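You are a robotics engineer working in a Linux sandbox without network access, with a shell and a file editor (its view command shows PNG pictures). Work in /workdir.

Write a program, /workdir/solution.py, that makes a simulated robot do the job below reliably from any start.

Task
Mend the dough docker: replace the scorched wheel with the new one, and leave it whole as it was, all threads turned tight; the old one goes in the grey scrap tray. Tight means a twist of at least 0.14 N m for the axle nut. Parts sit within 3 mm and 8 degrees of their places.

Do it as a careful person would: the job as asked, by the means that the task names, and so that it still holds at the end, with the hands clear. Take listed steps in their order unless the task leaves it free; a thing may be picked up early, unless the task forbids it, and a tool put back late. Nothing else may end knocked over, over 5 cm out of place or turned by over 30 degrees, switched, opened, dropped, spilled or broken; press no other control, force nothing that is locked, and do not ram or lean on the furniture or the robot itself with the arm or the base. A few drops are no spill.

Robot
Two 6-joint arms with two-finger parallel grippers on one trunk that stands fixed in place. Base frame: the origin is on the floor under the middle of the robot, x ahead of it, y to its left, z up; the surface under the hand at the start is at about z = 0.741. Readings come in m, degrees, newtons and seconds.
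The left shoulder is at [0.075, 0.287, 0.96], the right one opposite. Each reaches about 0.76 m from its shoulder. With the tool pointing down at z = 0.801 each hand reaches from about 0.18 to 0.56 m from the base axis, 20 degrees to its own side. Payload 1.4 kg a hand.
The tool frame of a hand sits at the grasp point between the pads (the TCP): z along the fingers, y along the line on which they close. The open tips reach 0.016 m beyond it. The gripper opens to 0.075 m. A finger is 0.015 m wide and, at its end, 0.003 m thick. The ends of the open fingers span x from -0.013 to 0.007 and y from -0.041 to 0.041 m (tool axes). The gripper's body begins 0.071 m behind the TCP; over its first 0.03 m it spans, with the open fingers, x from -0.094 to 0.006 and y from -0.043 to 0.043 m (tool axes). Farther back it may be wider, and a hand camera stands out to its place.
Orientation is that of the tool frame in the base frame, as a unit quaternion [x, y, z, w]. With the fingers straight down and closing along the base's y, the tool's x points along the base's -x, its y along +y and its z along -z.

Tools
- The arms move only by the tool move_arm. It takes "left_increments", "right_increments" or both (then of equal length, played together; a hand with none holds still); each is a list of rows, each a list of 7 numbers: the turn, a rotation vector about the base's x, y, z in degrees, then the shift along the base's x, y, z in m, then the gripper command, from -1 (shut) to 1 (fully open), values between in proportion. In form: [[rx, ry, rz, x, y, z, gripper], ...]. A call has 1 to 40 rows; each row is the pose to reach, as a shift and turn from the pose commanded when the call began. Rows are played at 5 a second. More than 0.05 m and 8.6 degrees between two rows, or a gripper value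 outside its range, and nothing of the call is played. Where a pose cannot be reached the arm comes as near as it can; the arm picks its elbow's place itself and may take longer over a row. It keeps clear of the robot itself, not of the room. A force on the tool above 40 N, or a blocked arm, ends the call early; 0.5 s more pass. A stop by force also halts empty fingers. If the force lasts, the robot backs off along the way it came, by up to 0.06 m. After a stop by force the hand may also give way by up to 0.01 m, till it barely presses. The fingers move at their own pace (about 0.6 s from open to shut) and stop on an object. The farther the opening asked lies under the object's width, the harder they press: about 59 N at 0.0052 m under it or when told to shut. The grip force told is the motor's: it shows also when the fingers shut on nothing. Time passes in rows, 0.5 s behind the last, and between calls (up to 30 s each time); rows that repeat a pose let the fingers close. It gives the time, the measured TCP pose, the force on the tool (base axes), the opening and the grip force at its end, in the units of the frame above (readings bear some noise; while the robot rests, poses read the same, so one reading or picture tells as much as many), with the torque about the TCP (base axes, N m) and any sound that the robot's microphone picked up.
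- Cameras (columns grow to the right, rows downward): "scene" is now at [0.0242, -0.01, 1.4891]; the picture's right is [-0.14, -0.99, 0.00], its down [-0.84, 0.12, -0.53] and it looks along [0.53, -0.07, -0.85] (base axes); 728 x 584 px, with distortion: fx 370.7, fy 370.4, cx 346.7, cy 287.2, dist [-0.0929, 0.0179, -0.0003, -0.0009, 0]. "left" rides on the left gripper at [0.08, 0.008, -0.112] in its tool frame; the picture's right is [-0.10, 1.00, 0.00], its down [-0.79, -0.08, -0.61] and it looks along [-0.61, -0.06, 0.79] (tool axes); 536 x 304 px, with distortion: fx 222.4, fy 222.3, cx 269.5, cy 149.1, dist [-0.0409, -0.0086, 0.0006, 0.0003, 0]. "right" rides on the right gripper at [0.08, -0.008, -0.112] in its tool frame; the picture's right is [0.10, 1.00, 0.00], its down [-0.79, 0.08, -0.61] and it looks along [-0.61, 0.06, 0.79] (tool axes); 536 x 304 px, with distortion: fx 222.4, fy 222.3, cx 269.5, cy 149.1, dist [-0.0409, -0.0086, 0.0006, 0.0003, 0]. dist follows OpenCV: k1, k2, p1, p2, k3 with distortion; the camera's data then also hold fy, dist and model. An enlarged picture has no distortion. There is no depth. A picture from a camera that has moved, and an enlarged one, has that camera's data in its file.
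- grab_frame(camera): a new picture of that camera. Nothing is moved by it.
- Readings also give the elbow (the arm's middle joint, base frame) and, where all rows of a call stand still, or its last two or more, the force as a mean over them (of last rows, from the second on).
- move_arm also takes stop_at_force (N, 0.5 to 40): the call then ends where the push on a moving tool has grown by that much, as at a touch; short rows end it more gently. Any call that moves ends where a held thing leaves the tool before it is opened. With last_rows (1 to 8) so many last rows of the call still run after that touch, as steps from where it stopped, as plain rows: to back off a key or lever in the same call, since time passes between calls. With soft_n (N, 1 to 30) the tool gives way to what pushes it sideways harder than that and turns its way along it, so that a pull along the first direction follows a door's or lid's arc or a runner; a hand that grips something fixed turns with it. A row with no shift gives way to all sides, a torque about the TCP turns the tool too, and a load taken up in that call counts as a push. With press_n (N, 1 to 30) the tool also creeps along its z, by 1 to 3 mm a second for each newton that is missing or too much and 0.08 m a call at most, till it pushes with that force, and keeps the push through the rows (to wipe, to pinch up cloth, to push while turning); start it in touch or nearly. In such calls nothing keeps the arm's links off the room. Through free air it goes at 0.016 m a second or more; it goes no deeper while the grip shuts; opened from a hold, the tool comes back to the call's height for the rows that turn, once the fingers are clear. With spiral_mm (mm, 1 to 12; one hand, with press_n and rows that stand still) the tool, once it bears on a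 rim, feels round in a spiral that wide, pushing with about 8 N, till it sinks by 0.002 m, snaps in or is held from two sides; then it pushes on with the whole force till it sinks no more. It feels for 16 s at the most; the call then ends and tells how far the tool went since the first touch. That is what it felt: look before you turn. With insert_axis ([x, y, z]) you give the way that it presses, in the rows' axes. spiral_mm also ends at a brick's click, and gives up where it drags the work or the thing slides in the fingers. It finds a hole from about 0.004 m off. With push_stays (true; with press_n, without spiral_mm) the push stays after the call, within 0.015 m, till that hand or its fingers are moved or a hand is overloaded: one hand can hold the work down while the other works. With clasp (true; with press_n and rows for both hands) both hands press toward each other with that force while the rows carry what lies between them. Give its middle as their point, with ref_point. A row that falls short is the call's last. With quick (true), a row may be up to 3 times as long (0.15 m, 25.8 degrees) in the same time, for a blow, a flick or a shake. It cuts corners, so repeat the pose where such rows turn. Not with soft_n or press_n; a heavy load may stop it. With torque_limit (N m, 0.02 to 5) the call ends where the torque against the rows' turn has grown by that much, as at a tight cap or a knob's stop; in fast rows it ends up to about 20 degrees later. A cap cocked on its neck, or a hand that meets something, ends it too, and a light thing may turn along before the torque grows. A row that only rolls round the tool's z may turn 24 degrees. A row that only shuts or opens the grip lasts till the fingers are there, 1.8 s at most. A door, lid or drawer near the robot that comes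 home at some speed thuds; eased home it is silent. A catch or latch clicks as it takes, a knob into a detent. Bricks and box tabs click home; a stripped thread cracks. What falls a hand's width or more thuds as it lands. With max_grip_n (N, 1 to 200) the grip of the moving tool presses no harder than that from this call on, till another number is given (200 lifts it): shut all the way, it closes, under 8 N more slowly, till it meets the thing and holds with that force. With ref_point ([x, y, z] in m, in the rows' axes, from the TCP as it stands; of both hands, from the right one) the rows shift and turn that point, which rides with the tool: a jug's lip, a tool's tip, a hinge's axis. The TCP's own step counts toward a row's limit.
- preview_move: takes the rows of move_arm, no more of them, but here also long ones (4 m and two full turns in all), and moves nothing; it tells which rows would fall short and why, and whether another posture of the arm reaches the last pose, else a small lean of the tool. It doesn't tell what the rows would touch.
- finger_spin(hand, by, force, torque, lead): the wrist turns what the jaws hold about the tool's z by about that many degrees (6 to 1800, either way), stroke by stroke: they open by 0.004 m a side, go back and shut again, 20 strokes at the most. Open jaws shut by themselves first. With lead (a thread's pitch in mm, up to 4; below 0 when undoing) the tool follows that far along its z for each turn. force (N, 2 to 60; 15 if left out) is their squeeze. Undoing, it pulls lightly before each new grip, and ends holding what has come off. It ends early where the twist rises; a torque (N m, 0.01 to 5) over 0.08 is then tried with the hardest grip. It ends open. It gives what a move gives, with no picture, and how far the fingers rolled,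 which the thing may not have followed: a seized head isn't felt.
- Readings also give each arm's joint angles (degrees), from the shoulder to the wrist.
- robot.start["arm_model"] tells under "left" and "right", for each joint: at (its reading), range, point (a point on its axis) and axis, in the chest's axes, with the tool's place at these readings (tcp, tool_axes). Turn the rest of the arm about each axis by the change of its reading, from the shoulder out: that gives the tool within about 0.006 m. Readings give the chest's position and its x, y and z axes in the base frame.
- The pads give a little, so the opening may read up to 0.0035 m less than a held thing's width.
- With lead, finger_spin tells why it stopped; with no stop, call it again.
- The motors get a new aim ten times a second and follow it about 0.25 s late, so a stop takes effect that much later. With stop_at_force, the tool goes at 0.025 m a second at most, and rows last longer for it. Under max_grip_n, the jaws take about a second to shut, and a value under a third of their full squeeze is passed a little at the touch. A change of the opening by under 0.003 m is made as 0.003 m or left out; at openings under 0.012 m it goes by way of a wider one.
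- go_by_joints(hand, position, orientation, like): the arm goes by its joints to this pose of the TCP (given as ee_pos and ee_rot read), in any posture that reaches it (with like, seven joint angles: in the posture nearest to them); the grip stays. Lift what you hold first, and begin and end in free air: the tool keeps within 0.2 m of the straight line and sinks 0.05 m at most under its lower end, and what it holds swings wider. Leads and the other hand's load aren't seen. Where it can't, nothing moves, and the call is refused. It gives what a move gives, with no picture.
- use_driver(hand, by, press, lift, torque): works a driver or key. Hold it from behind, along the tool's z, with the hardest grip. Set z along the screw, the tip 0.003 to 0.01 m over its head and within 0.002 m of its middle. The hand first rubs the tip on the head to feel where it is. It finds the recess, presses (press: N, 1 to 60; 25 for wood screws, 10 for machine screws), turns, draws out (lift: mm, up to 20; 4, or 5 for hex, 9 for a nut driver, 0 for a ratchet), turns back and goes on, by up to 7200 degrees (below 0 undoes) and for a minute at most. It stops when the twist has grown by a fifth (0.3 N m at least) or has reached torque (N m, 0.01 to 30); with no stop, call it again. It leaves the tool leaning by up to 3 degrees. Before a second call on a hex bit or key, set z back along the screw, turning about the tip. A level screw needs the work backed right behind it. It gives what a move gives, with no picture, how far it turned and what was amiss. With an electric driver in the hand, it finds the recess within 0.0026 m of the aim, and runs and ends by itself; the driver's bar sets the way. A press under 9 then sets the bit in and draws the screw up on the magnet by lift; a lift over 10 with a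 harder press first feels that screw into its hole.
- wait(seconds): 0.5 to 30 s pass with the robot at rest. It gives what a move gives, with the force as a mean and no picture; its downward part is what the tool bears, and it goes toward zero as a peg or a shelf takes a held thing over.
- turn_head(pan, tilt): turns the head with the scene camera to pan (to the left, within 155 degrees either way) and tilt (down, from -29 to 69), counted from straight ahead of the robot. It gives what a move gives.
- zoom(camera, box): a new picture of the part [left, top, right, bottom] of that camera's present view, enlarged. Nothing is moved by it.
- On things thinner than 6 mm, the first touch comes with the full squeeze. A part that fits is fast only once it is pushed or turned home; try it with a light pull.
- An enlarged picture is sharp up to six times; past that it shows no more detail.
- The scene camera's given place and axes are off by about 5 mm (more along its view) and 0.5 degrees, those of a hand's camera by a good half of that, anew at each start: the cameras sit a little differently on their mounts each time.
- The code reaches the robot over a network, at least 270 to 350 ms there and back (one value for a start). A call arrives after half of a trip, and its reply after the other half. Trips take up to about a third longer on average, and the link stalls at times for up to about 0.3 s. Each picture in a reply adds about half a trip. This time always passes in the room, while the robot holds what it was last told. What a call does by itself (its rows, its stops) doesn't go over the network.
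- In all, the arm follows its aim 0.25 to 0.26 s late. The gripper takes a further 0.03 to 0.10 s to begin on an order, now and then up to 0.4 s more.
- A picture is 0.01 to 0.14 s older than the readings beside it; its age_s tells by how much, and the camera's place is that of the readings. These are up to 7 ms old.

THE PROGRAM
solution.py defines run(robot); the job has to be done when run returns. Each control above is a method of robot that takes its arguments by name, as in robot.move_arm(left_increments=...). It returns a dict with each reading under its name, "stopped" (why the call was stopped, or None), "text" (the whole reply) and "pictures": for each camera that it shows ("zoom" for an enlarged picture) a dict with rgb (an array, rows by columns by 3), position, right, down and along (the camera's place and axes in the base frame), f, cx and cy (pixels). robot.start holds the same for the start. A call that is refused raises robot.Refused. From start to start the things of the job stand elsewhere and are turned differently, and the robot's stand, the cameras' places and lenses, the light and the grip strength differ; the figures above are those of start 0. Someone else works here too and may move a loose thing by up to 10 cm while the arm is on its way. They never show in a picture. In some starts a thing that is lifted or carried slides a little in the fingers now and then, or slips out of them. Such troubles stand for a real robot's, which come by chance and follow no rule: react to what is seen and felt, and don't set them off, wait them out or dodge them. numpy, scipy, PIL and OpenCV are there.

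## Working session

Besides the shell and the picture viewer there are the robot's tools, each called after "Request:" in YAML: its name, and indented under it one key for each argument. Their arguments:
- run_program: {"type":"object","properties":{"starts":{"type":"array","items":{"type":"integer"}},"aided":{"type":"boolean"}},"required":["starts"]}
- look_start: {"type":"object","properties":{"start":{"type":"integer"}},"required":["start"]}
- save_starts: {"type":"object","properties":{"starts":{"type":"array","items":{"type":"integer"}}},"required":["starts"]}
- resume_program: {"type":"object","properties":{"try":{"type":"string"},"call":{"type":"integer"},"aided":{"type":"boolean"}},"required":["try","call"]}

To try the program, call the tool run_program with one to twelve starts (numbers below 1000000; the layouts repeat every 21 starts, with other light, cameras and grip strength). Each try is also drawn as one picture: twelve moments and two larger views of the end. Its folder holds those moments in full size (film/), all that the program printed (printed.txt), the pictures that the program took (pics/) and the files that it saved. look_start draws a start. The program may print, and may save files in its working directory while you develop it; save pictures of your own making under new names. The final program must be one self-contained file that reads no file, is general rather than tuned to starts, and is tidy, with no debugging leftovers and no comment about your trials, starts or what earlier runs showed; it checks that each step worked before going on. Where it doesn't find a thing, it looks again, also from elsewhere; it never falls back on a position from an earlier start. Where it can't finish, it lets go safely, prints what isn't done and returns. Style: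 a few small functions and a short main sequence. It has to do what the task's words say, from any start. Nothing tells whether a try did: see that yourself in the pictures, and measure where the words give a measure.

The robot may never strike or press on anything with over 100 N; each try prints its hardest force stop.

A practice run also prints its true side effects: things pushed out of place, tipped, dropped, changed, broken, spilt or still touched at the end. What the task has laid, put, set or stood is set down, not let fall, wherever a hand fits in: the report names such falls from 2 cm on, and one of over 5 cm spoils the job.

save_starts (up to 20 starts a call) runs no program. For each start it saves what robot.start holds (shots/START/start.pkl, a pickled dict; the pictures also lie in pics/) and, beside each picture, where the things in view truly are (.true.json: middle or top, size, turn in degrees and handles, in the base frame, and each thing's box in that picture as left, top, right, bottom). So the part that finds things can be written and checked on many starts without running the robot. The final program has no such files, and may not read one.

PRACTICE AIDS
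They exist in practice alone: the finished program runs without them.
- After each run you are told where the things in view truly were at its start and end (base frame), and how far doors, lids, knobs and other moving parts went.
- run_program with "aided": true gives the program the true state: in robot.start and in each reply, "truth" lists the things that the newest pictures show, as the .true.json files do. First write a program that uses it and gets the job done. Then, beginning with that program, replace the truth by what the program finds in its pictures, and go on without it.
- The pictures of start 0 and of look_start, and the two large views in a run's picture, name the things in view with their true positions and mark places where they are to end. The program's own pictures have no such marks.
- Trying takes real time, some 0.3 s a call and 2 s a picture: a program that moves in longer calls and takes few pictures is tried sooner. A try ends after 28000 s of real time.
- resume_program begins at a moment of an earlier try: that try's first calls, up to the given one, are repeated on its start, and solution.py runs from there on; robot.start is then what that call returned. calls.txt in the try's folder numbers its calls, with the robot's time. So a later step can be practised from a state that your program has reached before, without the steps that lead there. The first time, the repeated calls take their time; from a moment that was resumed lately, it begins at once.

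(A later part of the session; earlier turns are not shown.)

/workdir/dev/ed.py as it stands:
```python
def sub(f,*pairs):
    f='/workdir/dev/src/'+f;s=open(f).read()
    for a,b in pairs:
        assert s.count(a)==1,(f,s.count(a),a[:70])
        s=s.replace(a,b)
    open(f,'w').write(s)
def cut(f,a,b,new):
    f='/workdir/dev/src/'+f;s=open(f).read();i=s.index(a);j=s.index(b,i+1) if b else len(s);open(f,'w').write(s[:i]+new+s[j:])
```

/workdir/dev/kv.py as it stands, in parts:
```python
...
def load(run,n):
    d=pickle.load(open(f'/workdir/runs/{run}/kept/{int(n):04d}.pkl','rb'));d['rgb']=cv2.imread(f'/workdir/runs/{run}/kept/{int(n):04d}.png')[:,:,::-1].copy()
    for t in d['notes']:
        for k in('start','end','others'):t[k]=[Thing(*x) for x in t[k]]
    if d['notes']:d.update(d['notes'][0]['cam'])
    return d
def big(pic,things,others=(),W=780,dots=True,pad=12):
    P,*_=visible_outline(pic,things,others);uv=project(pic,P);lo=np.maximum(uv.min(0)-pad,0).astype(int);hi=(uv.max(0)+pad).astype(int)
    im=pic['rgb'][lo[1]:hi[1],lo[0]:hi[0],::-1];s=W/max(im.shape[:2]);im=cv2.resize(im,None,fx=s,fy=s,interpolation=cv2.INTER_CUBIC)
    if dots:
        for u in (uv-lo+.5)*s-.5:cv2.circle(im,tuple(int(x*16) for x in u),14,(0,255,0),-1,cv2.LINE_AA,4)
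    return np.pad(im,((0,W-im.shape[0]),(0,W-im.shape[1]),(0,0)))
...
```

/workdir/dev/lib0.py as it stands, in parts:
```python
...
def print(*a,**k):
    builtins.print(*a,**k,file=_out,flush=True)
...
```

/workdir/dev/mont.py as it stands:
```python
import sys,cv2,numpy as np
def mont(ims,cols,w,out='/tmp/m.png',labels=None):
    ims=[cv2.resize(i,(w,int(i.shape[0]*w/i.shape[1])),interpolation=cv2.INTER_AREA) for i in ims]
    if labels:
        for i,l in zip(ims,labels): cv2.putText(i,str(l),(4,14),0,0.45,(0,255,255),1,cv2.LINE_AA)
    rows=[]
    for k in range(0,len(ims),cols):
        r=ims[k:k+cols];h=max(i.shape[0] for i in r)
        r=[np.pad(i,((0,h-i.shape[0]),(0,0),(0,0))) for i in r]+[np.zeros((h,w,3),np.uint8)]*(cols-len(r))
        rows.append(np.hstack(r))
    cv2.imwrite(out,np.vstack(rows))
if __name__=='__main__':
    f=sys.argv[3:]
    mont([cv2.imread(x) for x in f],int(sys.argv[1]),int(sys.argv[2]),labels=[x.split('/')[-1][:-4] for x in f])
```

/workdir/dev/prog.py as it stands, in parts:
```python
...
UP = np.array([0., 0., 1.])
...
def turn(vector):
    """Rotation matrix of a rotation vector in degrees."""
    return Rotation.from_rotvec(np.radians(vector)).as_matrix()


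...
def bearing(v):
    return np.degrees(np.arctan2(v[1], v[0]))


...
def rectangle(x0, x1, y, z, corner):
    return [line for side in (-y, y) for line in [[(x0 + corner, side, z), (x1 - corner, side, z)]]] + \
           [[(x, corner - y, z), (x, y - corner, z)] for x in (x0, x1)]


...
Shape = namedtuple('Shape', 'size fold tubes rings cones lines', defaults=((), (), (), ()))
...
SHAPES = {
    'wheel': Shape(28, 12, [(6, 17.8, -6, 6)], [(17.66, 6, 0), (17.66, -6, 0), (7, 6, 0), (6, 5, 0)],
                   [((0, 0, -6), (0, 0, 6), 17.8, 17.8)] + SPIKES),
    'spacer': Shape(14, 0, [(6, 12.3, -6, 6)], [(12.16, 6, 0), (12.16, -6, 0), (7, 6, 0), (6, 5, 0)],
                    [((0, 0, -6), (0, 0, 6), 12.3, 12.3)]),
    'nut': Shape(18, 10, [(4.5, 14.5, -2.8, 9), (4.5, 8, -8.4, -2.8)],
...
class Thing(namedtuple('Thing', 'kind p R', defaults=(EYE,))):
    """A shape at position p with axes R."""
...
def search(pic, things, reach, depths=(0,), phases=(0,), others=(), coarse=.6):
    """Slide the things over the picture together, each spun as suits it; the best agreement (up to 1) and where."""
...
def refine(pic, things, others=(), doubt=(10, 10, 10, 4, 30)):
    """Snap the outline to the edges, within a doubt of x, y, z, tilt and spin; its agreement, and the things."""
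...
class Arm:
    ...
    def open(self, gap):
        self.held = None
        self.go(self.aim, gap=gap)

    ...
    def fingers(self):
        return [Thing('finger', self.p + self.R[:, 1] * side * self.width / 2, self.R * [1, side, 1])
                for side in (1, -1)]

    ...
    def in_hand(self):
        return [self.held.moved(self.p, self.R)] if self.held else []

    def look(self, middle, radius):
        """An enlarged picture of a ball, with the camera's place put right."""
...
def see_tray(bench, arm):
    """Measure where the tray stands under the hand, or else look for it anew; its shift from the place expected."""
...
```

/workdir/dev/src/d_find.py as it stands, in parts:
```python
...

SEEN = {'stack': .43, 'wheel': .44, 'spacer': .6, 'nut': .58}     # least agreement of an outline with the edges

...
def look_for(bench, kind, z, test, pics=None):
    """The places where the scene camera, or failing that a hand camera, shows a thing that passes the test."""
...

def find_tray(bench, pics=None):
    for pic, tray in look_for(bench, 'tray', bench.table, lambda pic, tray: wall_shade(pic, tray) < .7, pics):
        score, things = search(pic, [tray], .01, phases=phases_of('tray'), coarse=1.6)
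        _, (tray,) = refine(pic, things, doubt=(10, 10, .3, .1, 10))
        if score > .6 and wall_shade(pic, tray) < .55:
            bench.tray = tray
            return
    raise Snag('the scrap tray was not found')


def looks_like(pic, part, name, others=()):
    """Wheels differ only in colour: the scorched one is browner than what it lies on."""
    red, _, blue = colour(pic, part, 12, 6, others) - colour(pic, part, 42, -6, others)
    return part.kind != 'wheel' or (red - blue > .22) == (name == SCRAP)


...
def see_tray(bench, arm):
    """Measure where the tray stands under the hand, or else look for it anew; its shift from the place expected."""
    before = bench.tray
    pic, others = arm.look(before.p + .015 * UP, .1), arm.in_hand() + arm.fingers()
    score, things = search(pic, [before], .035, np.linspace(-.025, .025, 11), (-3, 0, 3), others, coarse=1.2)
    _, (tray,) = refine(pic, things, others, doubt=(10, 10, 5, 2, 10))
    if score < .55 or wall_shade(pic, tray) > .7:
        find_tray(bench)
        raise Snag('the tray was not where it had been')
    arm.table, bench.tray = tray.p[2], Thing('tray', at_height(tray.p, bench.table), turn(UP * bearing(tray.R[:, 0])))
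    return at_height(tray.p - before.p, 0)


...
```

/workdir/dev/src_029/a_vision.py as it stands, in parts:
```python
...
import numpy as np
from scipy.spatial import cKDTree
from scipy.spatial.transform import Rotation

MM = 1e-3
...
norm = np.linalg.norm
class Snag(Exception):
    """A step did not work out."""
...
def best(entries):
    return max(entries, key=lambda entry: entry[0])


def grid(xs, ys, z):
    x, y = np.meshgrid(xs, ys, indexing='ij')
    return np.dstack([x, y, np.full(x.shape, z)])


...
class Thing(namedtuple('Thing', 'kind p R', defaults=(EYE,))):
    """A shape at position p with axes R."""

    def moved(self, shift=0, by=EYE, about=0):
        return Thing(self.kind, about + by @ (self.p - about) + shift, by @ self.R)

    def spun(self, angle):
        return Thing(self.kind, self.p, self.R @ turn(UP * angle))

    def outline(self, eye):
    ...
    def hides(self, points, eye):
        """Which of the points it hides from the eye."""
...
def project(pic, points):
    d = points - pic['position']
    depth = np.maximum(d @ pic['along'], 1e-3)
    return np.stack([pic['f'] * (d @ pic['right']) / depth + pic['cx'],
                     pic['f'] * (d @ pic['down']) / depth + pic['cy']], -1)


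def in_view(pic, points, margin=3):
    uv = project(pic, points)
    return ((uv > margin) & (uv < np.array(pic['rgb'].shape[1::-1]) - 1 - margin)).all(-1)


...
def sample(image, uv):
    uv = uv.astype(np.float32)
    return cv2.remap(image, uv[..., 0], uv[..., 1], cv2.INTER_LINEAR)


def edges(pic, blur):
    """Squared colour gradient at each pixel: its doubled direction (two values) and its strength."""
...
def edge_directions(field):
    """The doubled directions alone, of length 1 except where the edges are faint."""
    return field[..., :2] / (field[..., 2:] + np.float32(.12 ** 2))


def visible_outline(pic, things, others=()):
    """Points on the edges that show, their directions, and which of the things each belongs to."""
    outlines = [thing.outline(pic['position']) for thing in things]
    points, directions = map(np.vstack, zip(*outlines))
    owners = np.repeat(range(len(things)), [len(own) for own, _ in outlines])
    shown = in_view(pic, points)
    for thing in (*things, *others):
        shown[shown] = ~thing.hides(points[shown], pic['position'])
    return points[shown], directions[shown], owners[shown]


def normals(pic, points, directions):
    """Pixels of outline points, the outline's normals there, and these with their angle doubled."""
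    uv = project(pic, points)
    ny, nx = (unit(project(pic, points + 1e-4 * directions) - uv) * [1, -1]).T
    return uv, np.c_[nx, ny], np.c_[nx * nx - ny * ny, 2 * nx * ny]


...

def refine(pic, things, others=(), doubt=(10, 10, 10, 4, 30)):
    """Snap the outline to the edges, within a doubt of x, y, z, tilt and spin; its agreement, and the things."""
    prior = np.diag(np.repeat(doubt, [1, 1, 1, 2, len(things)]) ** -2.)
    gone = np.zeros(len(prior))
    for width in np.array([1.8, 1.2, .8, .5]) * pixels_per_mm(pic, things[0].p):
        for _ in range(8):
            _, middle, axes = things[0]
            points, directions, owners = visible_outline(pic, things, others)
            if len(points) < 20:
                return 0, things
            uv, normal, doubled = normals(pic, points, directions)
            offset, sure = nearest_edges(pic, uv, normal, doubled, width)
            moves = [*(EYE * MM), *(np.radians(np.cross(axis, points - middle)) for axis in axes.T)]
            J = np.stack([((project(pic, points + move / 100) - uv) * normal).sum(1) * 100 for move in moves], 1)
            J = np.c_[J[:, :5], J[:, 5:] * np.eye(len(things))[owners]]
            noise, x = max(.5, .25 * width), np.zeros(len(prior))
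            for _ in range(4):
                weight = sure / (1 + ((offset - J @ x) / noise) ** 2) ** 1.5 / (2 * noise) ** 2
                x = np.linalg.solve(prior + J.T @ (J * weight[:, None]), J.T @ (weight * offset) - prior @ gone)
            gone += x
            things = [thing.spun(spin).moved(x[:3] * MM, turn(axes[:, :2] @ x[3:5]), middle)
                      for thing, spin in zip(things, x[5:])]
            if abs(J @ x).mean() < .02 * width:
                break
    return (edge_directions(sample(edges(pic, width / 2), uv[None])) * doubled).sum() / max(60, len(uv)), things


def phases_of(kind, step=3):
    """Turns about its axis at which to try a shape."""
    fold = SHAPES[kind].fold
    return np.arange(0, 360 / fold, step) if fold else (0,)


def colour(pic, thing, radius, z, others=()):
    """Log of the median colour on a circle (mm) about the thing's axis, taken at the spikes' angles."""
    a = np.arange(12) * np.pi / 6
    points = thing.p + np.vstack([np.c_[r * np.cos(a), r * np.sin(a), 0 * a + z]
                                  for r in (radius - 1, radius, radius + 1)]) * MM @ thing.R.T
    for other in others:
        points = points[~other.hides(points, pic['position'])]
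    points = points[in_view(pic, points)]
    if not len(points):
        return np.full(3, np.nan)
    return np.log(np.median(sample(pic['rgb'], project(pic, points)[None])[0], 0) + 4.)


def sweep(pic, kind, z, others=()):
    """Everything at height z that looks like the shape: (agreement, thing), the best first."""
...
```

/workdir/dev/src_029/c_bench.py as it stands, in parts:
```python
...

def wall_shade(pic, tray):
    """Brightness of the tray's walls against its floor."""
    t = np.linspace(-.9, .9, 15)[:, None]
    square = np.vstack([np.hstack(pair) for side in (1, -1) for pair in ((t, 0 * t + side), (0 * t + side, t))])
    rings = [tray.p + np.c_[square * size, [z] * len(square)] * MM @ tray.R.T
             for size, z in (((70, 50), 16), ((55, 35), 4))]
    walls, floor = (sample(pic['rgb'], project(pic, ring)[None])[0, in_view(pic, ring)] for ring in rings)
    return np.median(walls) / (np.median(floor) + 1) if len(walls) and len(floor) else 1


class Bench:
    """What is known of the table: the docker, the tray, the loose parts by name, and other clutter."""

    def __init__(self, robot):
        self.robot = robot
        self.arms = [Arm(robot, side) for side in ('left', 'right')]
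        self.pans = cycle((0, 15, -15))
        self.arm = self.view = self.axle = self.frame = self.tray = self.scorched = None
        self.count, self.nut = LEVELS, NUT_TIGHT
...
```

View /tmp/m.png

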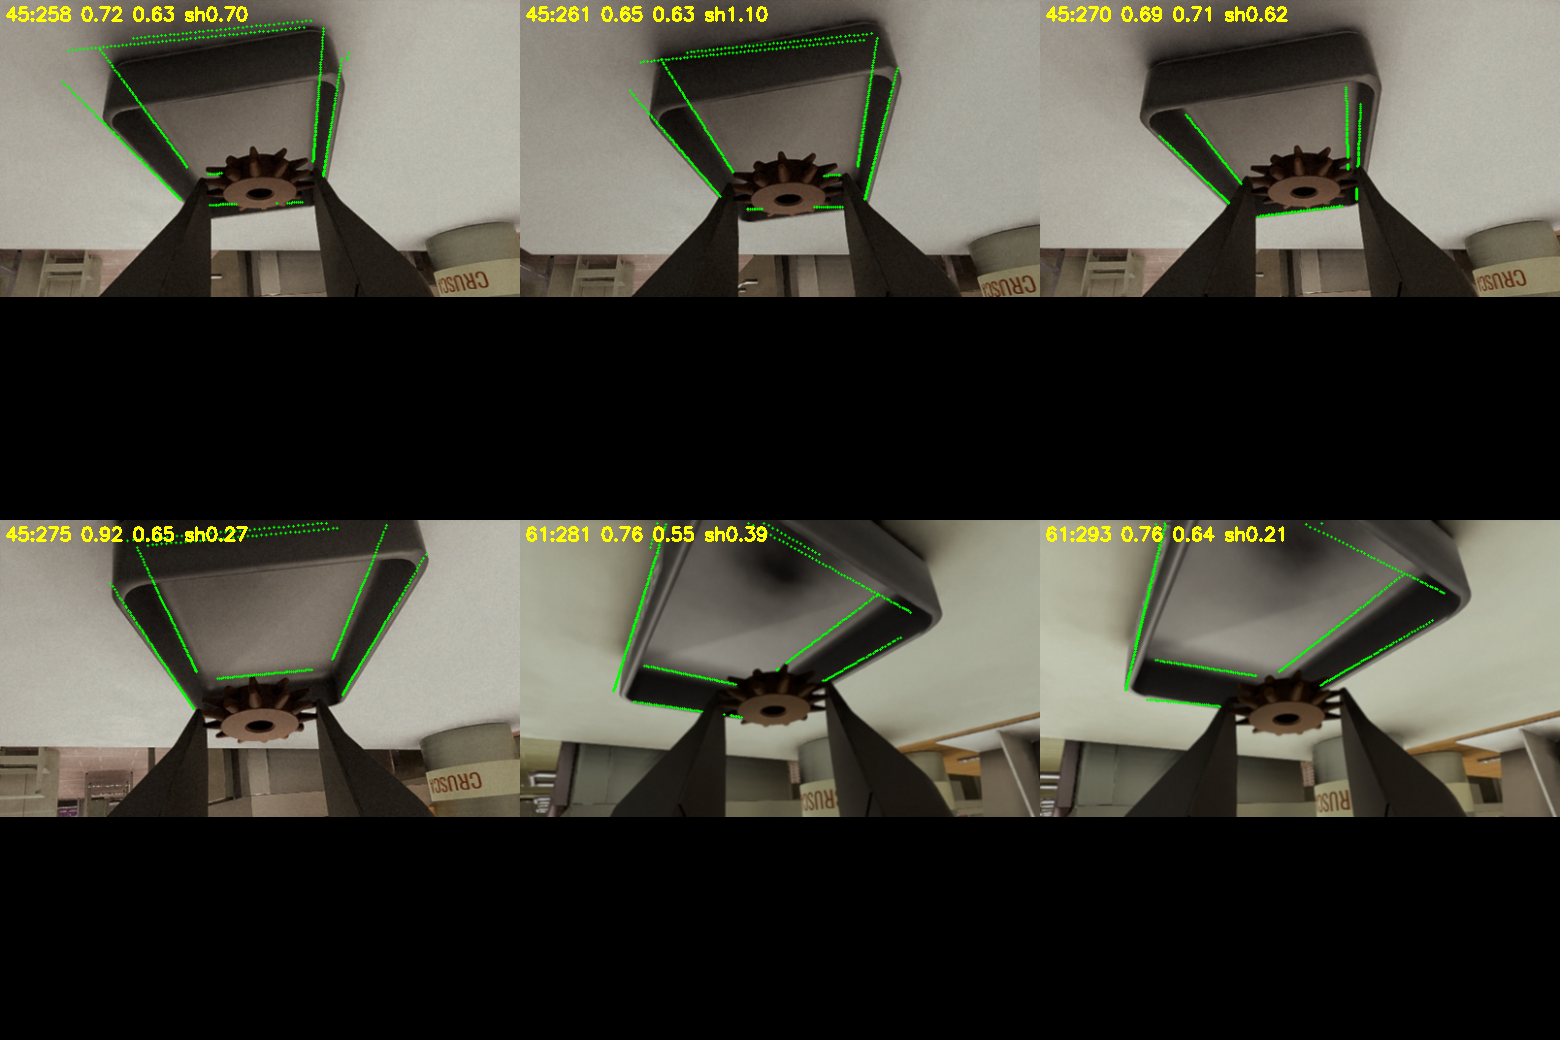

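```bash
cd /workdir/dev; nproc; cat > t30.py <<'E'
from kv import *
import prog,glob
from multiprocessing import Pool
cv2.setNumThreads(1)
base_inside=prog.inside
def setmodel(L,corner=12):
    prog.SHAPES['tray']=Shape(95,2,lines=[line for inset,z in L for line in rectangle(inset-75,75-inset,55-inset,z,corner)])
    top=(L[0][0]+L[1][0])/2;bot=(L[2][0]+L[3][0])/2;zt=min(L[0][1],L[1][1])
    def ins(kind,x,y,z):
        if kind!='tray':return base_inside(kind,x,y,z)
        return (abs(np.maximum(abs(x)-75,abs(y)-55)+top+(bot-top)*(29-z)/27)<.9)&(z<zt-.5)&(z>3)
    prog.inside=ins
def cases():
    out=[]
    for f in sorted(glob.glob('/workdir/runs/02[5689]*/fits/*see_tray.jpg')):
        out.append((f.split('/')[3],int(f.split('/')[-1][:4])))
    return out
L0=((1,29),(3.5,29),(5,1),(7.5,4))
def one(c):
    setmodel(L0)
    p=load(*c);t=p['notes'][0];res=[]
    things=[Thing('tray',t['end'][0].p,turn(UP*bearing(t['end'][0].R[:,0])))]
    for _ in range(2):
        score,things=search(p,things,.035,np.linspace(-.025,.025,11),(-3,0,3),t['others'],coarse=1.2)
        fit,things=refine(p,things,t['others'],doubt=(10,10,10,4,10))
    return c,score,fit,tuple(things[0]),(things[0].p-t['end'][0].p)*1e3
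if __name__=='__main__':
    R=Pool(4).map(one,cases());pickle.dump(R,open('/tmp/trays.pkl','wb'))
    print(len(R),np.percentile([r[2] for r in R],[0,10,50,90]).round(2)*100)
    ims=[];setmodel(L0)
    for c,score,fit,th,d in R:
        if c in [('029_start45',258),('029_start45',275),('029_start61',293),('029_start61',298)]:
            p=load(*c);print(c,round(score,2),round(fit,2),d,np.degrees(th[2][:2,2]));ims.append(big(p,[Thing(*th)],p['notes'][0]['others'])[:560])
    cv2.imwrite('/tmp/m.png',np.vstack([np.hstack(ims[:2]),np.hstack(ims[2:])]))
E
OMP_NUM_THREADS=1 python3 t30.py
```

```text
2
66 [51.0 66.0 78.0 86.0]
('029_start45', 258) 0.67 0.65 [ 5.7 -6.8 -2.6] [-2.2 -1.6]
('029_start45', 275) 0.81 0.67 [ 10.7 -14.3  -0.8] [ 0.6 -0.6]
('029_start61', 293) 0.89 0.8 [ 8.9 -2.9 -5.1] [-4.2  3.0]
('029_start61', 298) 0.8 0.72 [-7.3 -0.4  6.5] [-1.4 -0.4]
```

View /tmp/m.png

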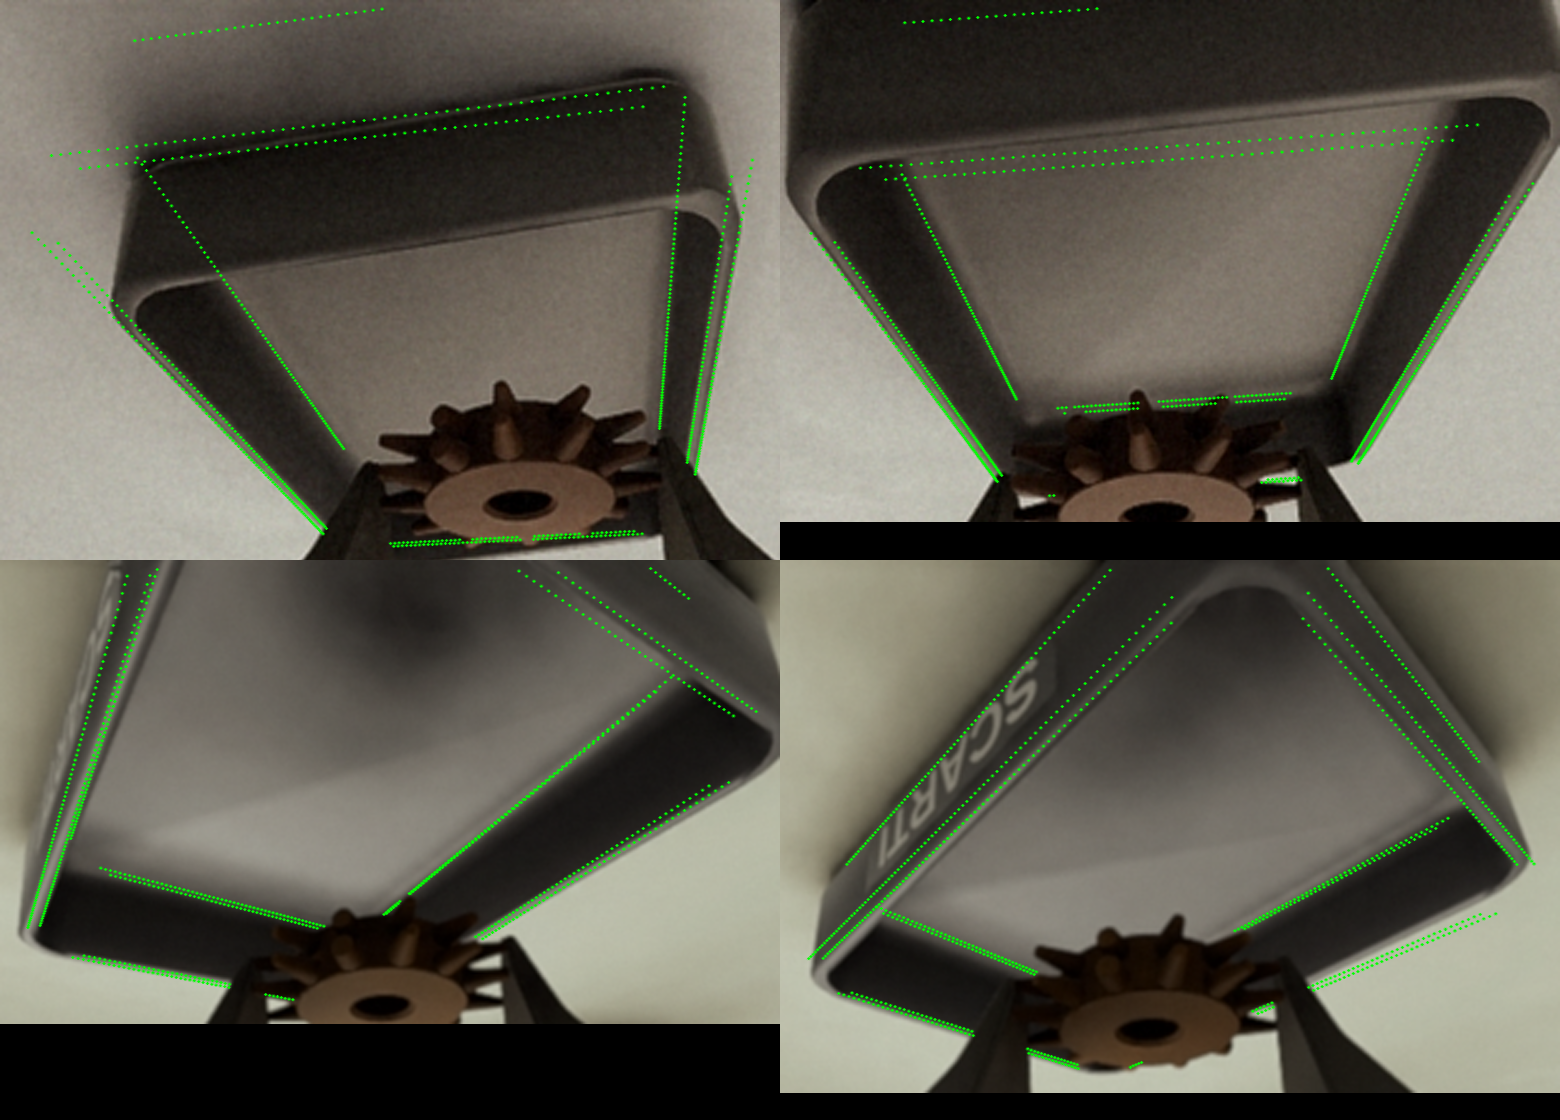

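```bash
cd /workdir/dev; python3 - <<'E'
import json,glob
for f in glob.glob('/workdir/shots/*/pics/*scene*.true.json')[:3]:
    d=json.load(open(f));d=d if isinstance(d,list) else d.get('things',d)
    print([(t['name'],t.get('size')) for t in d if 'tray' in t['name']])
from ed import *
sub('a_vision.py',("def refine(pic, things, others=(), doubt=(10, 10, 10, 4, 30)):","def refine(pic, things, others=(), doubt=(10, 10, 10, 4, 30), widths=(1.8, 1.2, .8, .5)):"),
("np.array([1.8, 1.2, .8, .5]) * pixels","np.array(widths) * pixels"))
E
./build.sh; cat > t31.py <<'E'
from t30 import *
from scipy.optimize import minimize
def score3(p,th,others,blur):
    P,D,_=visible_outline(p,[th],others);uv,_,dd=normals(p,P,D)
    return (edge_directions(sample(edges(p,blur),uv[None]))*dd).sum()/max(60,len(uv))
def one(c):
    setmodel(L0)
    p=load(*c);t=p['notes'][0];res=[]
    th=Thing('tray',t['end'][0].p,turn(UP*bearing(t['end'][0].R[:,0])))
    for sh in grid(*[np.linspace(-.02,.02,3)]*2,0).reshape(-1,3):
        score,things=search(p,[th.moved(sh)],.01,np.linspace(-.01,.01,5),(0,),t['others'],coarse=2)
        res.append((score,things))
    res=sorted(res,key=lambda e:-e[0])[:3]
    fit,things=best(refine(p,things,t['others'],doubt=(10,10,10,4,10),widths=(6,4,2.5,1.5)) for _,things in res)
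    return c,res[0][0],fit,tuple(things[0]),(things[0].p-t['end'][0].p)*1e3
if __name__=='__main__':
    R=Pool(2).map(one,[('029_start45',258),('029_start45',275),('029_start61',293),('029_start61',298)])
    ims=[];setmodel(L0)
    for c,score,fit,th,d in R:
            p=load(*c);print(c,round(score,2),round(fit,2),d,th[1]*1e3,np.degrees(th[2][:2,2]));ims.append(big(p,[Thing(*th)],p['notes'][0]['others'],pad=25)[:560])
    cv2.imwrite('/tmp/m.png',np.vstack([np.hstack(ims[:2]),np.hstack(ims[2:])]))
E
OMP_NUM_THREADS=1 python3 t31.py
```

```text
[('grey scrap tray', [0.132, 0.092]), ('scrap tray', [0.15, 0.11, 0.03])]
[('grey scrap tray', [0.132, 0.092]), ('scrap tray', [0.15, 0.11, 0.03])]
[('grey scrap tray', [0.132, 0.092]), ('scrap tray', [0.15, 0.11, 0.03])]
('029_start45', 258) 0.92 0.92 [ 18.0 -23.3  -4.6] [ 424.5 -240.4  738.7] [ 0.7 -0.6]
('029_start45', 275) 0.84 0.86 [ 6.7 -8.5 -0.7] [ 421.0 -238.0  738.0] [ 1.7 -0.3]
('029_start61', 293) 0.82 0.9 [ 6.2  4.3 -3.2] [561.7 -85.4 744.3] [-4.5  4.3]
('029_start61', 298) 0.78 0.76 [-5.8  1.5  6.2] [568.8 -81.8 747.8] [-1.3  2.1]
```

View /tmp/m.png

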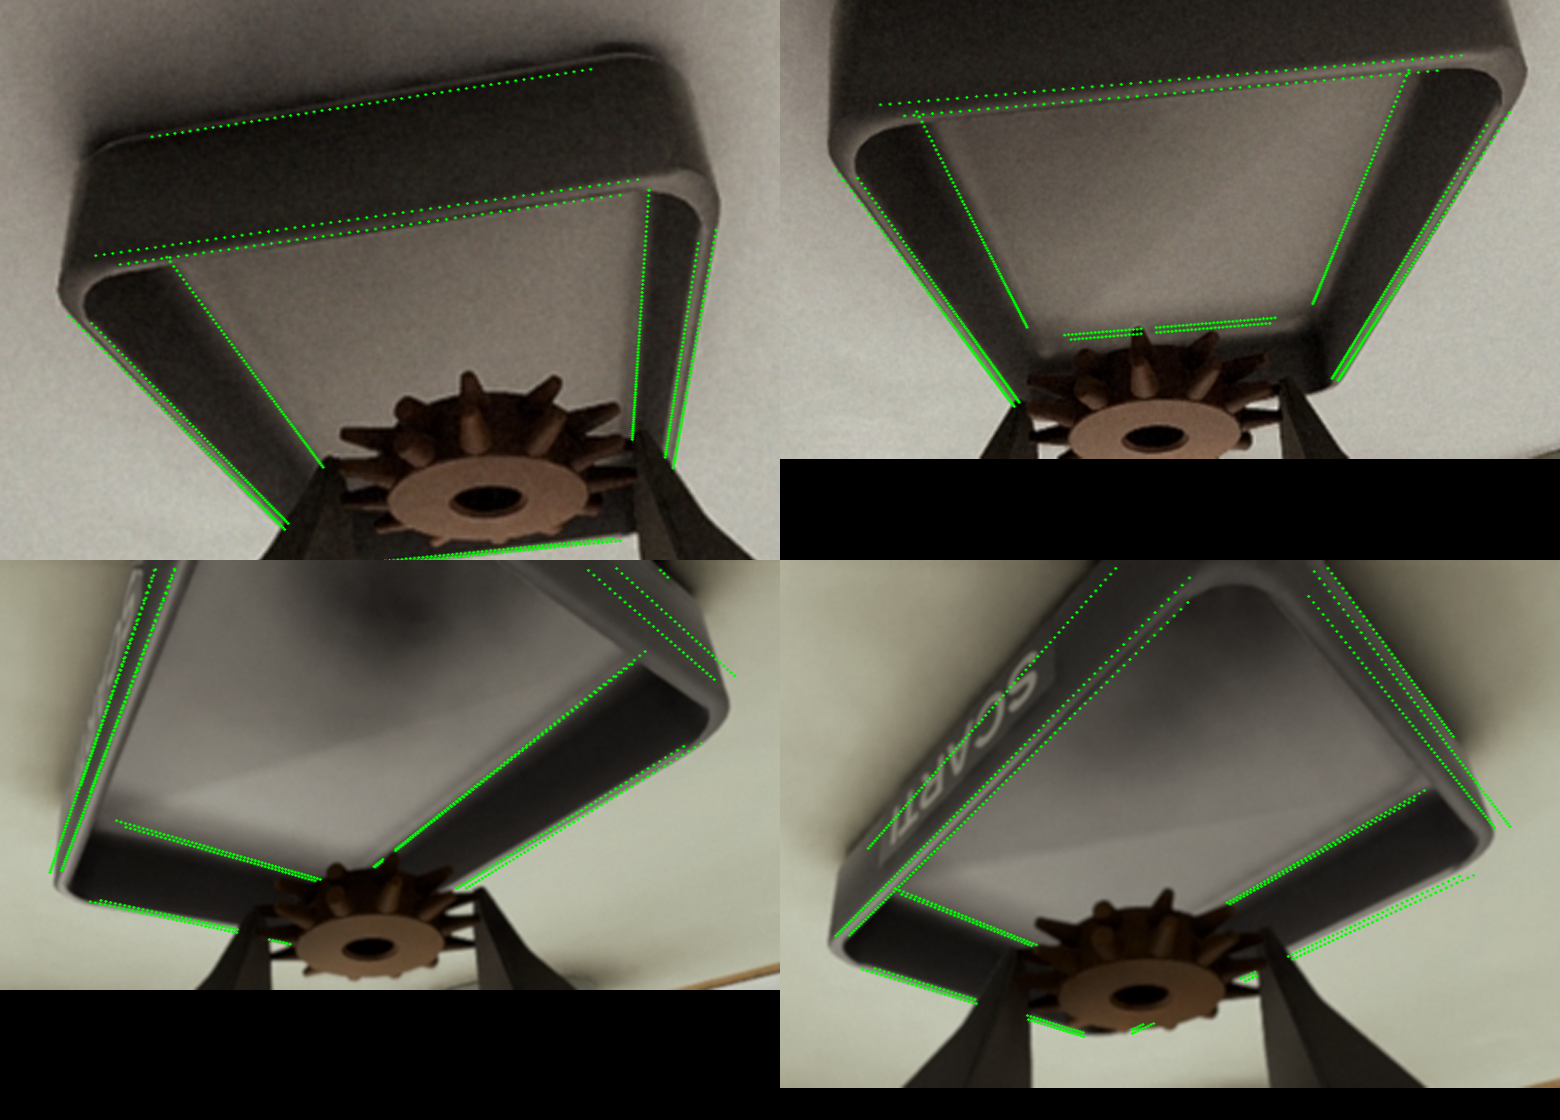

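```bash
cd /workdir/dev; python3 - <<'E'
from ed import *
sub('a_vision.py',("def refine(pic, things, others=(), doubt=(10, 10, 10, 4, 30), widths=(1.8, 1.2, .8, .5)):","def refine(pic, things, others=(), doubt=(10, 10, 10, 4, 30)):"),
("np.array(widths) * pixels","np.array([1.8, 1.2, .8, .5]) * pixels"))
E
./build.sh; cat > t32.py <<'E'
from kv import *
import glob,time
from t30 import cases
from multiprocessing import Pool
from scipy.optimize import minimize
from scipy.special import expit
def shown(pic, points, others):
    shows = in_view(pic, points)
    for thing in others:
        shows[shows] = ~thing.hides(points[shows], pic['position'])
    return shows
def fit_tray(pic, tray, others=(), doubt=(40, 40, 10, 4, 4, 15)):
    spots = tray.p + grid(np.linspace(-.15, .15, 100), np.linspace(-.13, .13, 87), 0).reshape(-1, 3) @ tray.R.T
    spots = spots[shown(pic, spots, others)]
    tone = sample(pic['rgb'], project(pic, spots)[None])[0].mean(1)
    dark = expit((.5 - tone / np.percentile(tone, 70)) / .06)

    def placed(x):
        return tray.moved(x[:3] * MM, turn(x[3:]), tray.p)

    def misfit(u, blur):
        _, p, R = placed(u * doubt)
        eye, ray = (pic['position'] - p) @ R / MM, (spots - pic['position']) @ R
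        z = np.linspace(4, 30, 4)[:, None]
        x, y = (abs(eye[i] + (z - eye[2]) * ray[:, i] / ray[:, 2]) for i in (0, 1))
        out = np.maximum(x - 73, y - 53) + .1 * (30 - z)
        wall = expit((1 - out.min(0)) / blur) * expit((1 + out.max(0)) / blur)
        return .01 * u @ u - np.corrcoef(wall, dark)[0, 1]

    u = np.zeros(6)
    for blur in (8, 1):
        u = minimize(misfit, u, blur, 'L-BFGS-B', tol=1e-4).x
    return -misfit(u, 1), placed(u * doubt)
def one(c):
    p=load(*c);t=p['notes'][0];t0=time.process_time()
    th=Thing('tray',t['end'][0].p,turn(UP*bearing(t['end'][0].R[:,0])))
    f,a=fit_tray(p,th,t['others']);dt=time.process_time()-t0
    rng=np.random.default_rng(1)
    alt=[fit_tray(p,Thing('tray',a.p+rng.uniform(-1,1,3)*[.025,.025,.01],th.R),t['others']) for _ in range(2)]
    return c,f,tuple(a),(a.p-th.p)*1e3,max(norm(b.p-a.p) for _,b in alt)*1e3,dt
def show(p,th,others,text,W=390):
    im=np.ascontiguousarray(p['rgb'][:,:,::-1])
    for ins,z in((0,30),(3,0)):
        q=project(p,th.p+np.array([(a*(75-ins),b*(55-ins),z) for a,b in((1,1),(1,-1),(-1,-1),(-1,1))])*MM@th.R.T)
        cv2.polylines(im,[q.clip(-9000,9000).astype(np.int32)],True,(0,255,0) if z else (255,128,0),1,cv2.LINE_AA)
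    im=cv2.resize(im,(W,W*9//16));cv2.putText(im,text,(5,im.shape[0]-6),0,.5,(0,255,255),1);return im
if __name__=='__main__':
    R=Pool(2).map(one,cases());pickle.dump(R,open('/tmp/trays.pkl','wb'))
    for k in(1,4,5):print(np.percentile([r[k] for r in R],[0,10,50,90,100])*(100 if k==1 else 1))
    for c,f,a,d,s,dt in R:
        if c[0] in('029_start45','029_start61'):print(c[1],round(f,2),a[1]*1e3,np.degrees(a[2][:2,2]),round(s,1))
    R=sorted(R,key=lambda r:r[1]);R=R[:8]+R[8::8][:8]
    ims=[show(load(*c),Thing(*a),(),f'{c[0][-2:]}:{c[1]} {f:.2f} {s:.0f}') for c,f,a,d,s,dt in R]
    cv2.imwrite('/tmp/m.png',np.vstack([np.hstack(ims[i:i+4]) for i in range(0,16,4)]))
E
OMP_NUM_THREADS=1 python3 t32.py
```

```text
[54.5 73.6 84.0 91.1 95.5]
[0.8 1.3 2.6 5.1 9.1]
[0.0 0.0 0.1 0.1 0.1]
258 0.85 [ 423.5 -240.8  735.3] [ 0.6 -2.0] 4.8
261 0.84 [ 424.1 -243.6  734.0] [ 0.8 -0.9] 3.4
270 0.86 [ 426.5 -246.3  734.2] [1.0 0.6] 5.0
275 0.91 [ 423.2 -240.9  733.6] [ 1.3 -1.5] 0.9
280 0.85 [ 423.8 -242.0  732.9] [ 0.8 -1.1] 4.3
276 0.83 [579.2 -83.7 743.8] [-0.8  1.6] 1.5
281 0.88 [561.6 -89.7 744.1] [ 0.6 -0.1] 2.9
288 0.8 [576.7 -85.9 743.9] [-0.8  1.3] 1.4
293 0.9 [563.9 -90.5 741.7] [-1.2  1.2] 0.9
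298 0.8 [569.0 -86.6 743.5] [-0.5  0.8] 3.8
303 0.93 [562.9 -90.8 742.2] [-1.7  1.2] 1.3
308 0.81 [568.9 -86.1 743.6] [-0.3  0.8] 1.7
313 0.91 [561.1 -92.6 741.9] [0.0 1.0] 0.9
318 0.81 [571.0 -86.1 743.7] [-0.3  0.6] 1.6
323 0.94 [562.1 -92.3 740.9] [-0.6  1.4] 2.9
328 0.8 [570.3 -86.9 744.7] [-0.5  0.6] 1.4
333 0.94 [564.2 -90.5 741.4] [-0.6  1.5] 1.2
```

View /tmp/m.png

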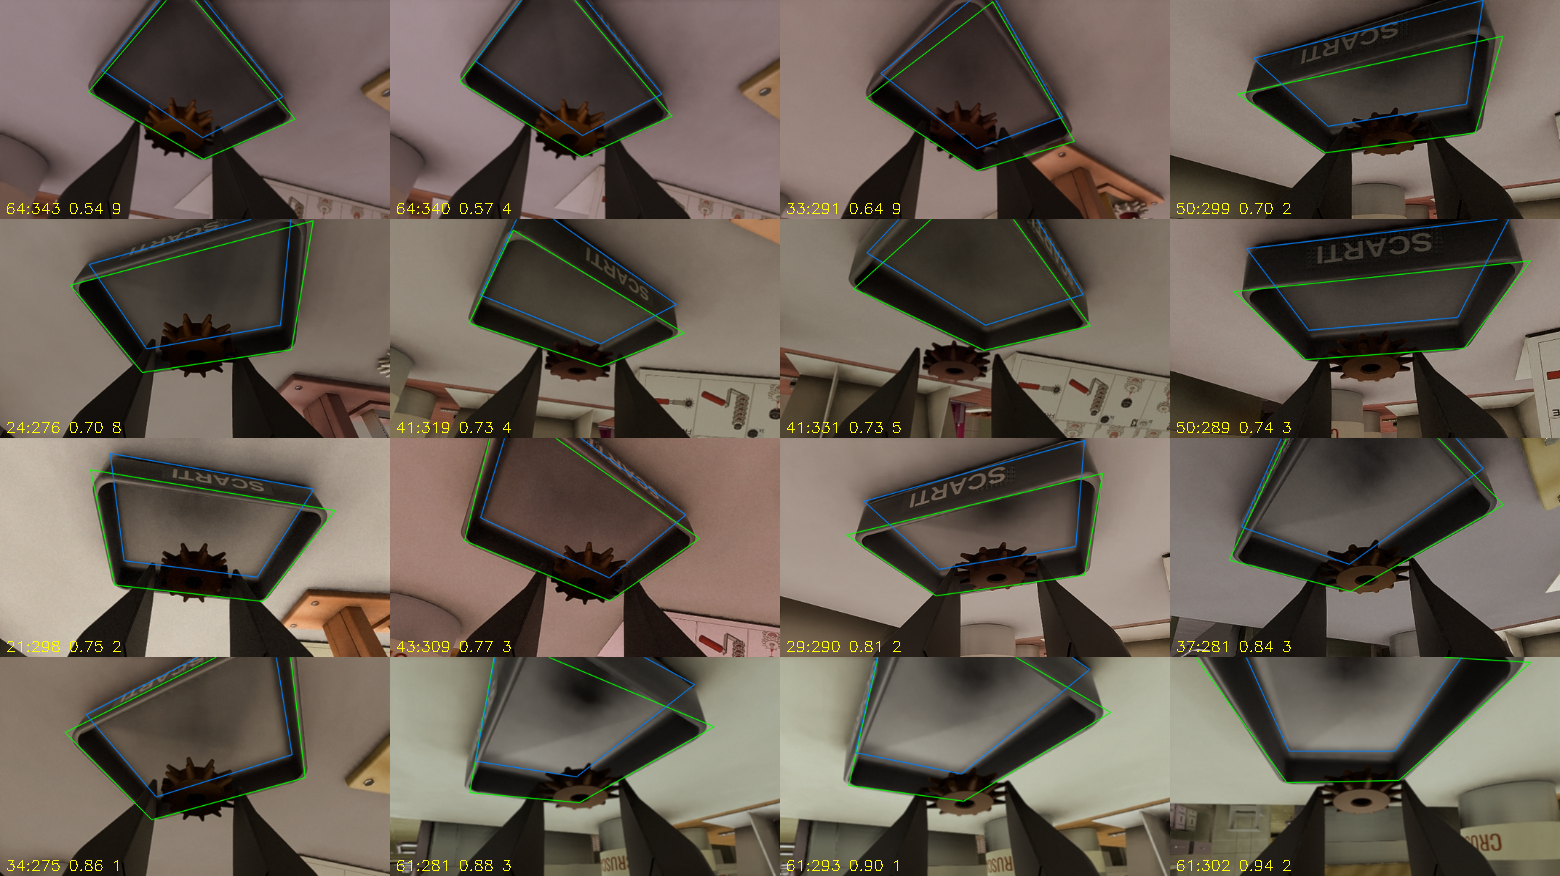

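```bash
cd /workdir/dev; python3 - <<'E'
from ed import *
sub('a_vision.py',
("from scipy.spatial import cKDTree\nfrom scipy.spatial.transform import Rotation\n","from scipy.optimize import minimize\nfrom scipy.spatial import cKDTree\nfrom scipy.spatial.transform import Rotation\nfrom scipy.special import expit\n"),
('''def visible_outline(pic, things, others=()):''','''def in_sight(pic, points, things):
    """Which of the points show in a picture past the things."""
    shown = in_view(pic, points)
    for thing in things:
        shown[shown] = ~thing.hides(points[shown], pic['position'])
    return shown


def visible_outline(pic, things, others=()):'''),
('''    shown = in_view(pic, points)
    for thing in (*things, *others):
        shown[shown] = ~thing.hides(points[shown], pic['position'])
''','''    shown = in_sight(pic, points, (*things, *others))
'''),
('''    for other in others:
        points = points[~other.hides(points, pic['position'])]
    points = points[in_view(pic, points)]
''','''    points = points[in_sight(pic, points, others)]
'''),
('''def phases_of(kind, step=3):''','''def fit_tray(pic, tray, others=(), doubt=(40, 40, .3, .1, .1, 15)):
    """Move the tray until its dim floor and darker walls cover the shade in a picture; how well, and the tray."""
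    spots = tray.p + grid(np.linspace(-.15, .15, 100), np.linspace(-.13, .13, 87), 0).reshape(-1, 3) @ tray.R.T
    spots = spots[in_sight(pic, spots, others)]
    if len(spots) < 1000:
        return 0, tray
    tone = sample(pic['rgb'], project(pic, spots)[None])[0].mean(1) + 1
    dark, z = -np.sqrt(np.minimum(tone / np.percentile(tone, 70), .8)), np.linspace(4, 30, 4)[:, None]

    def placed(change):
        shift, rotation = np.split(change * doubt, 2)
        return tray.moved(shift * MM, turn(rotation), tray.p)

    def misfit(change, blur):
        _, p, R = placed(change)
        eye, ray = (pic['position'] - p) @ R / MM, (spots - pic['position']) @ R
        x, y = (abs(eye[i] + (z - eye[2]) * ray[:, i] / ray[:, 2]) for i in (0, 1))
        outside = np.maximum(x - 73, y - 53) + .1 * (30 - z)
        shade = expit((1 - outside.min(0)) / blur) * (.4 + expit((1 + outside.max(0)) / blur))
        return .01 * change @ change - np.cov(shade, dark)[0, 1] / (shade.std() * dark.std() + 1e-9)

    change = np.zeros(6)
    for blur in (8, 1):
        change = minimize(misfit, change, blur, 'L-BFGS-B', tol=1e-5).x
    return -misfit(change, 1), placed(change)


def phases_of(kind, step=3):'''))
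cut('c_bench.py','def wall_shade','class Bench','')
cut('d_find.py','def find_tray','def looks_like','''def find_tray(bench, pics=None):
    for pic, tray in look_for(bench, 'tray', bench.table, lambda *seen: fit_tray(*seen)[0] > SEEN['tray'], pics):
        fit, tray = fit_tray(pic, tray)
        if fit > SEEN['tray']:
            bench.tray = tray
            return
    raise Snag('the scrap tray was not found')


''')
sub('d_find.py',("'nut': .58}     # least agreement of an outline with the edges","'nut': .58, 'tray': .6}     # least fit of a thing that is there"),
('''    pic, others = arm.look(before.p + .015 * UP, .1), arm.in_hand() + arm.fingers()
    score, things = search(pic, [before], .035, np.linspace(-.025, .025, 11), (-3, 0, 3), others, coarse=1.2)
    _, (tray,) = refine(pic, things, others, doubt=(10, 10, 5, 2, 10))
    if score < .55 or wall_shade(pic, tray) > .7:
''','''    pic = arm.look(before.p + .015 * UP, .1)
    fit, tray = fit_tray(pic, before, arm.in_hand() + arm.fingers(), doubt=(40, 40, 10, 4, 4, 15))
    if fit < SEEN['tray']:
'''))
E
./build.sh; cat > t33.py <<'E'
from kv import *
import glob,time,os
from t30 import cases
from t32 import show
from multiprocessing import Pool
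D=(40,40,10,4,4,15)
def one(c):
    p=load(*c);t=p['notes'][0]
    th=Thing('tray',t['end'][0].p,turn(UP*bearing(t['end'][0].R[:,0])))
    f,a=fit_tray(p,th,t['others'],D)
    rng=np.random.default_rng(c[1])
    alt=[fit_tray(p,Thing('tray',a.p+rng.uniform(-1,1,3)*[.025,.025,.01],th.R),t['others'],D) for _ in range(2)]
    far=[fit_tray(p,Thing('tray',a.p+turn(UP*rng.uniform(0,360))[0]*.1,th.R),t['others'],D) for _ in range(3)]
    return c,f,tuple(a),max(norm(b.p-a.p) for _,b in alt)*1e3,[(g,norm(b.p-a.p)*1e3) for g,b in far]
def scene(f):
    run,n=f.split('/')[3],int(f.split('/')[-1][:4]);p=load(run,n);t=p['notes'][0]['end'][0]
    fit,a=fit_tray(p,t);pos,neg=0,(0,None)
    for m in range(n-5,n):
        if not os.path.exists(f'/workdir/runs/{run}/kept/{m:04d}.pkl'):continue
        q=load(run,m)
        if q['notes'] or q['position'][2]<1.3:continue
        for s,th in sweep(q,'tray',t.p[2]):
            g,b=fit_tray(q,th)
            if norm(b.p-a.p)<.012:pos=max(pos,g)
            elif g>neg[0]:neg=(g,s,(b.p-a.p)*1e3)
    return run,n,fit,(a.p-t.p)*1e3,pos,neg
if __name__=='__main__':
    R=Pool(2).map(one,cases())
    for k in(1,3):print(np.percentile([r[k] for r in R],[0,10,50,90,100])*(100 if k==1 else 1))
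    far=np.array(sum((r[4] for r in R),[]));print('far found',(far[:,1]<15).mean(),'worst false',sorted([(round(g,2),round(d)) for g,d in far.tolist() if d>15])[-12:])
    S=Pool(2).map(scene,sorted(glob.glob('/workdir/runs/02[589]*/fits/*find_tray.jpg')))
    for r in sorted(S,key=lambda r:min(r[2],r[4]))[:6]+sorted(S,key=lambda r:-r[5][0])[:6]:print(r[0],r[1],'%.2f'%r[2],r[3],'%.2f neg %.2f %.2f'%(r[4],*r[5][:2]),r[5][2])
    print(len(S),np.mean([r[3] for r in S],0),np.std([r[3] for r in S],0))
E
time OMP_NUM_THREADS=1 python3 t33.py
```

```text
[80.8 85.7 89.2 92.9 95.2]
[0.4 0.8 1.6 2.9 8.9]
far found 0.4797979797979798 worst false [(0.56, 97), (0.56, 149), (0.57, 103), (0.57, 108), (0.58, 68), (0.58, 98), (0.59, 91), (0.66, 106), (0.76, 16), (0.78, 17), (0.81, 20), (0.88, 31)]
Still running in the background as job /tmp/bash_jobs.1000/fd0fcf98a624 (pid 7163).
```

```bash
cd /tmp/bash_jobs.1000/fd0fcf98a624; tail -n +4 stdout; cat stderr
```

```text
029_start59 667 0.65 [-2.6  0.3 -0.0] 0.68 neg 0.70 0.31 [-541.9  -62.9   -0.0]
028_start59 13 0.75 [-3.0  0.5 -0.0] 0.74 neg 0.64 0.27 [-14.5 -18.9  -0.0]
029_start59 13 0.74 [-0.0  1.2 -0.0] 0.74 neg 0.65 0.27 [-14.2 -19.2  -0.0]
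025_start34 293 0.78 [-3.3 -0.3  0.0] 0.81 neg 0.64 0.32 [ 148.0 -341.0    0.0]
025_start34 677 0.78 [-4.5  1.3  0.0] 0.80 neg 0.54 0.33 [ 139.5 -360.4    0.0]
029_start57 781 0.79 [-3.8  1.0 -0.0] 0.80 neg 0.60 0.41 [ -35.0 -428.1    0.0]
029_start65 13 0.86 [-3.1  1.8  0.0] 0.88 neg 0.81 0.29 [-326.5  721.8    0.0]
029_start65 722 0.81 [-3.5  2.2 -0.0] 0.84 neg 0.81 0.26 [-324.2  726.9    0.0]
029_start64 730 0.87 [-2.6  4.0 -0.0] 0.88 neg 0.79 0.25 [-386.6  665.5    0.0]
029_start64 12 0.92 [-2.9  3.7 -0.0] 0.92 neg 0.78 0.28 [-386.0  665.0    0.0]
029_start65 324 0.81 [-3.5  1.9 -0.0] 0.84 neg 0.78 0.32 [-321.1  743.4   -0.0]
025_start33 310 0.86 [-2.8  3.0 -0.0] 0.88 neg 0.77 0.26 [-313.3  631.3    0.0]
86 [-3.4  1.8 -0.0] [0.9 1.3 0.0]

real	13m50.180s
user	26m7.556s
sys	0m1.295s
```

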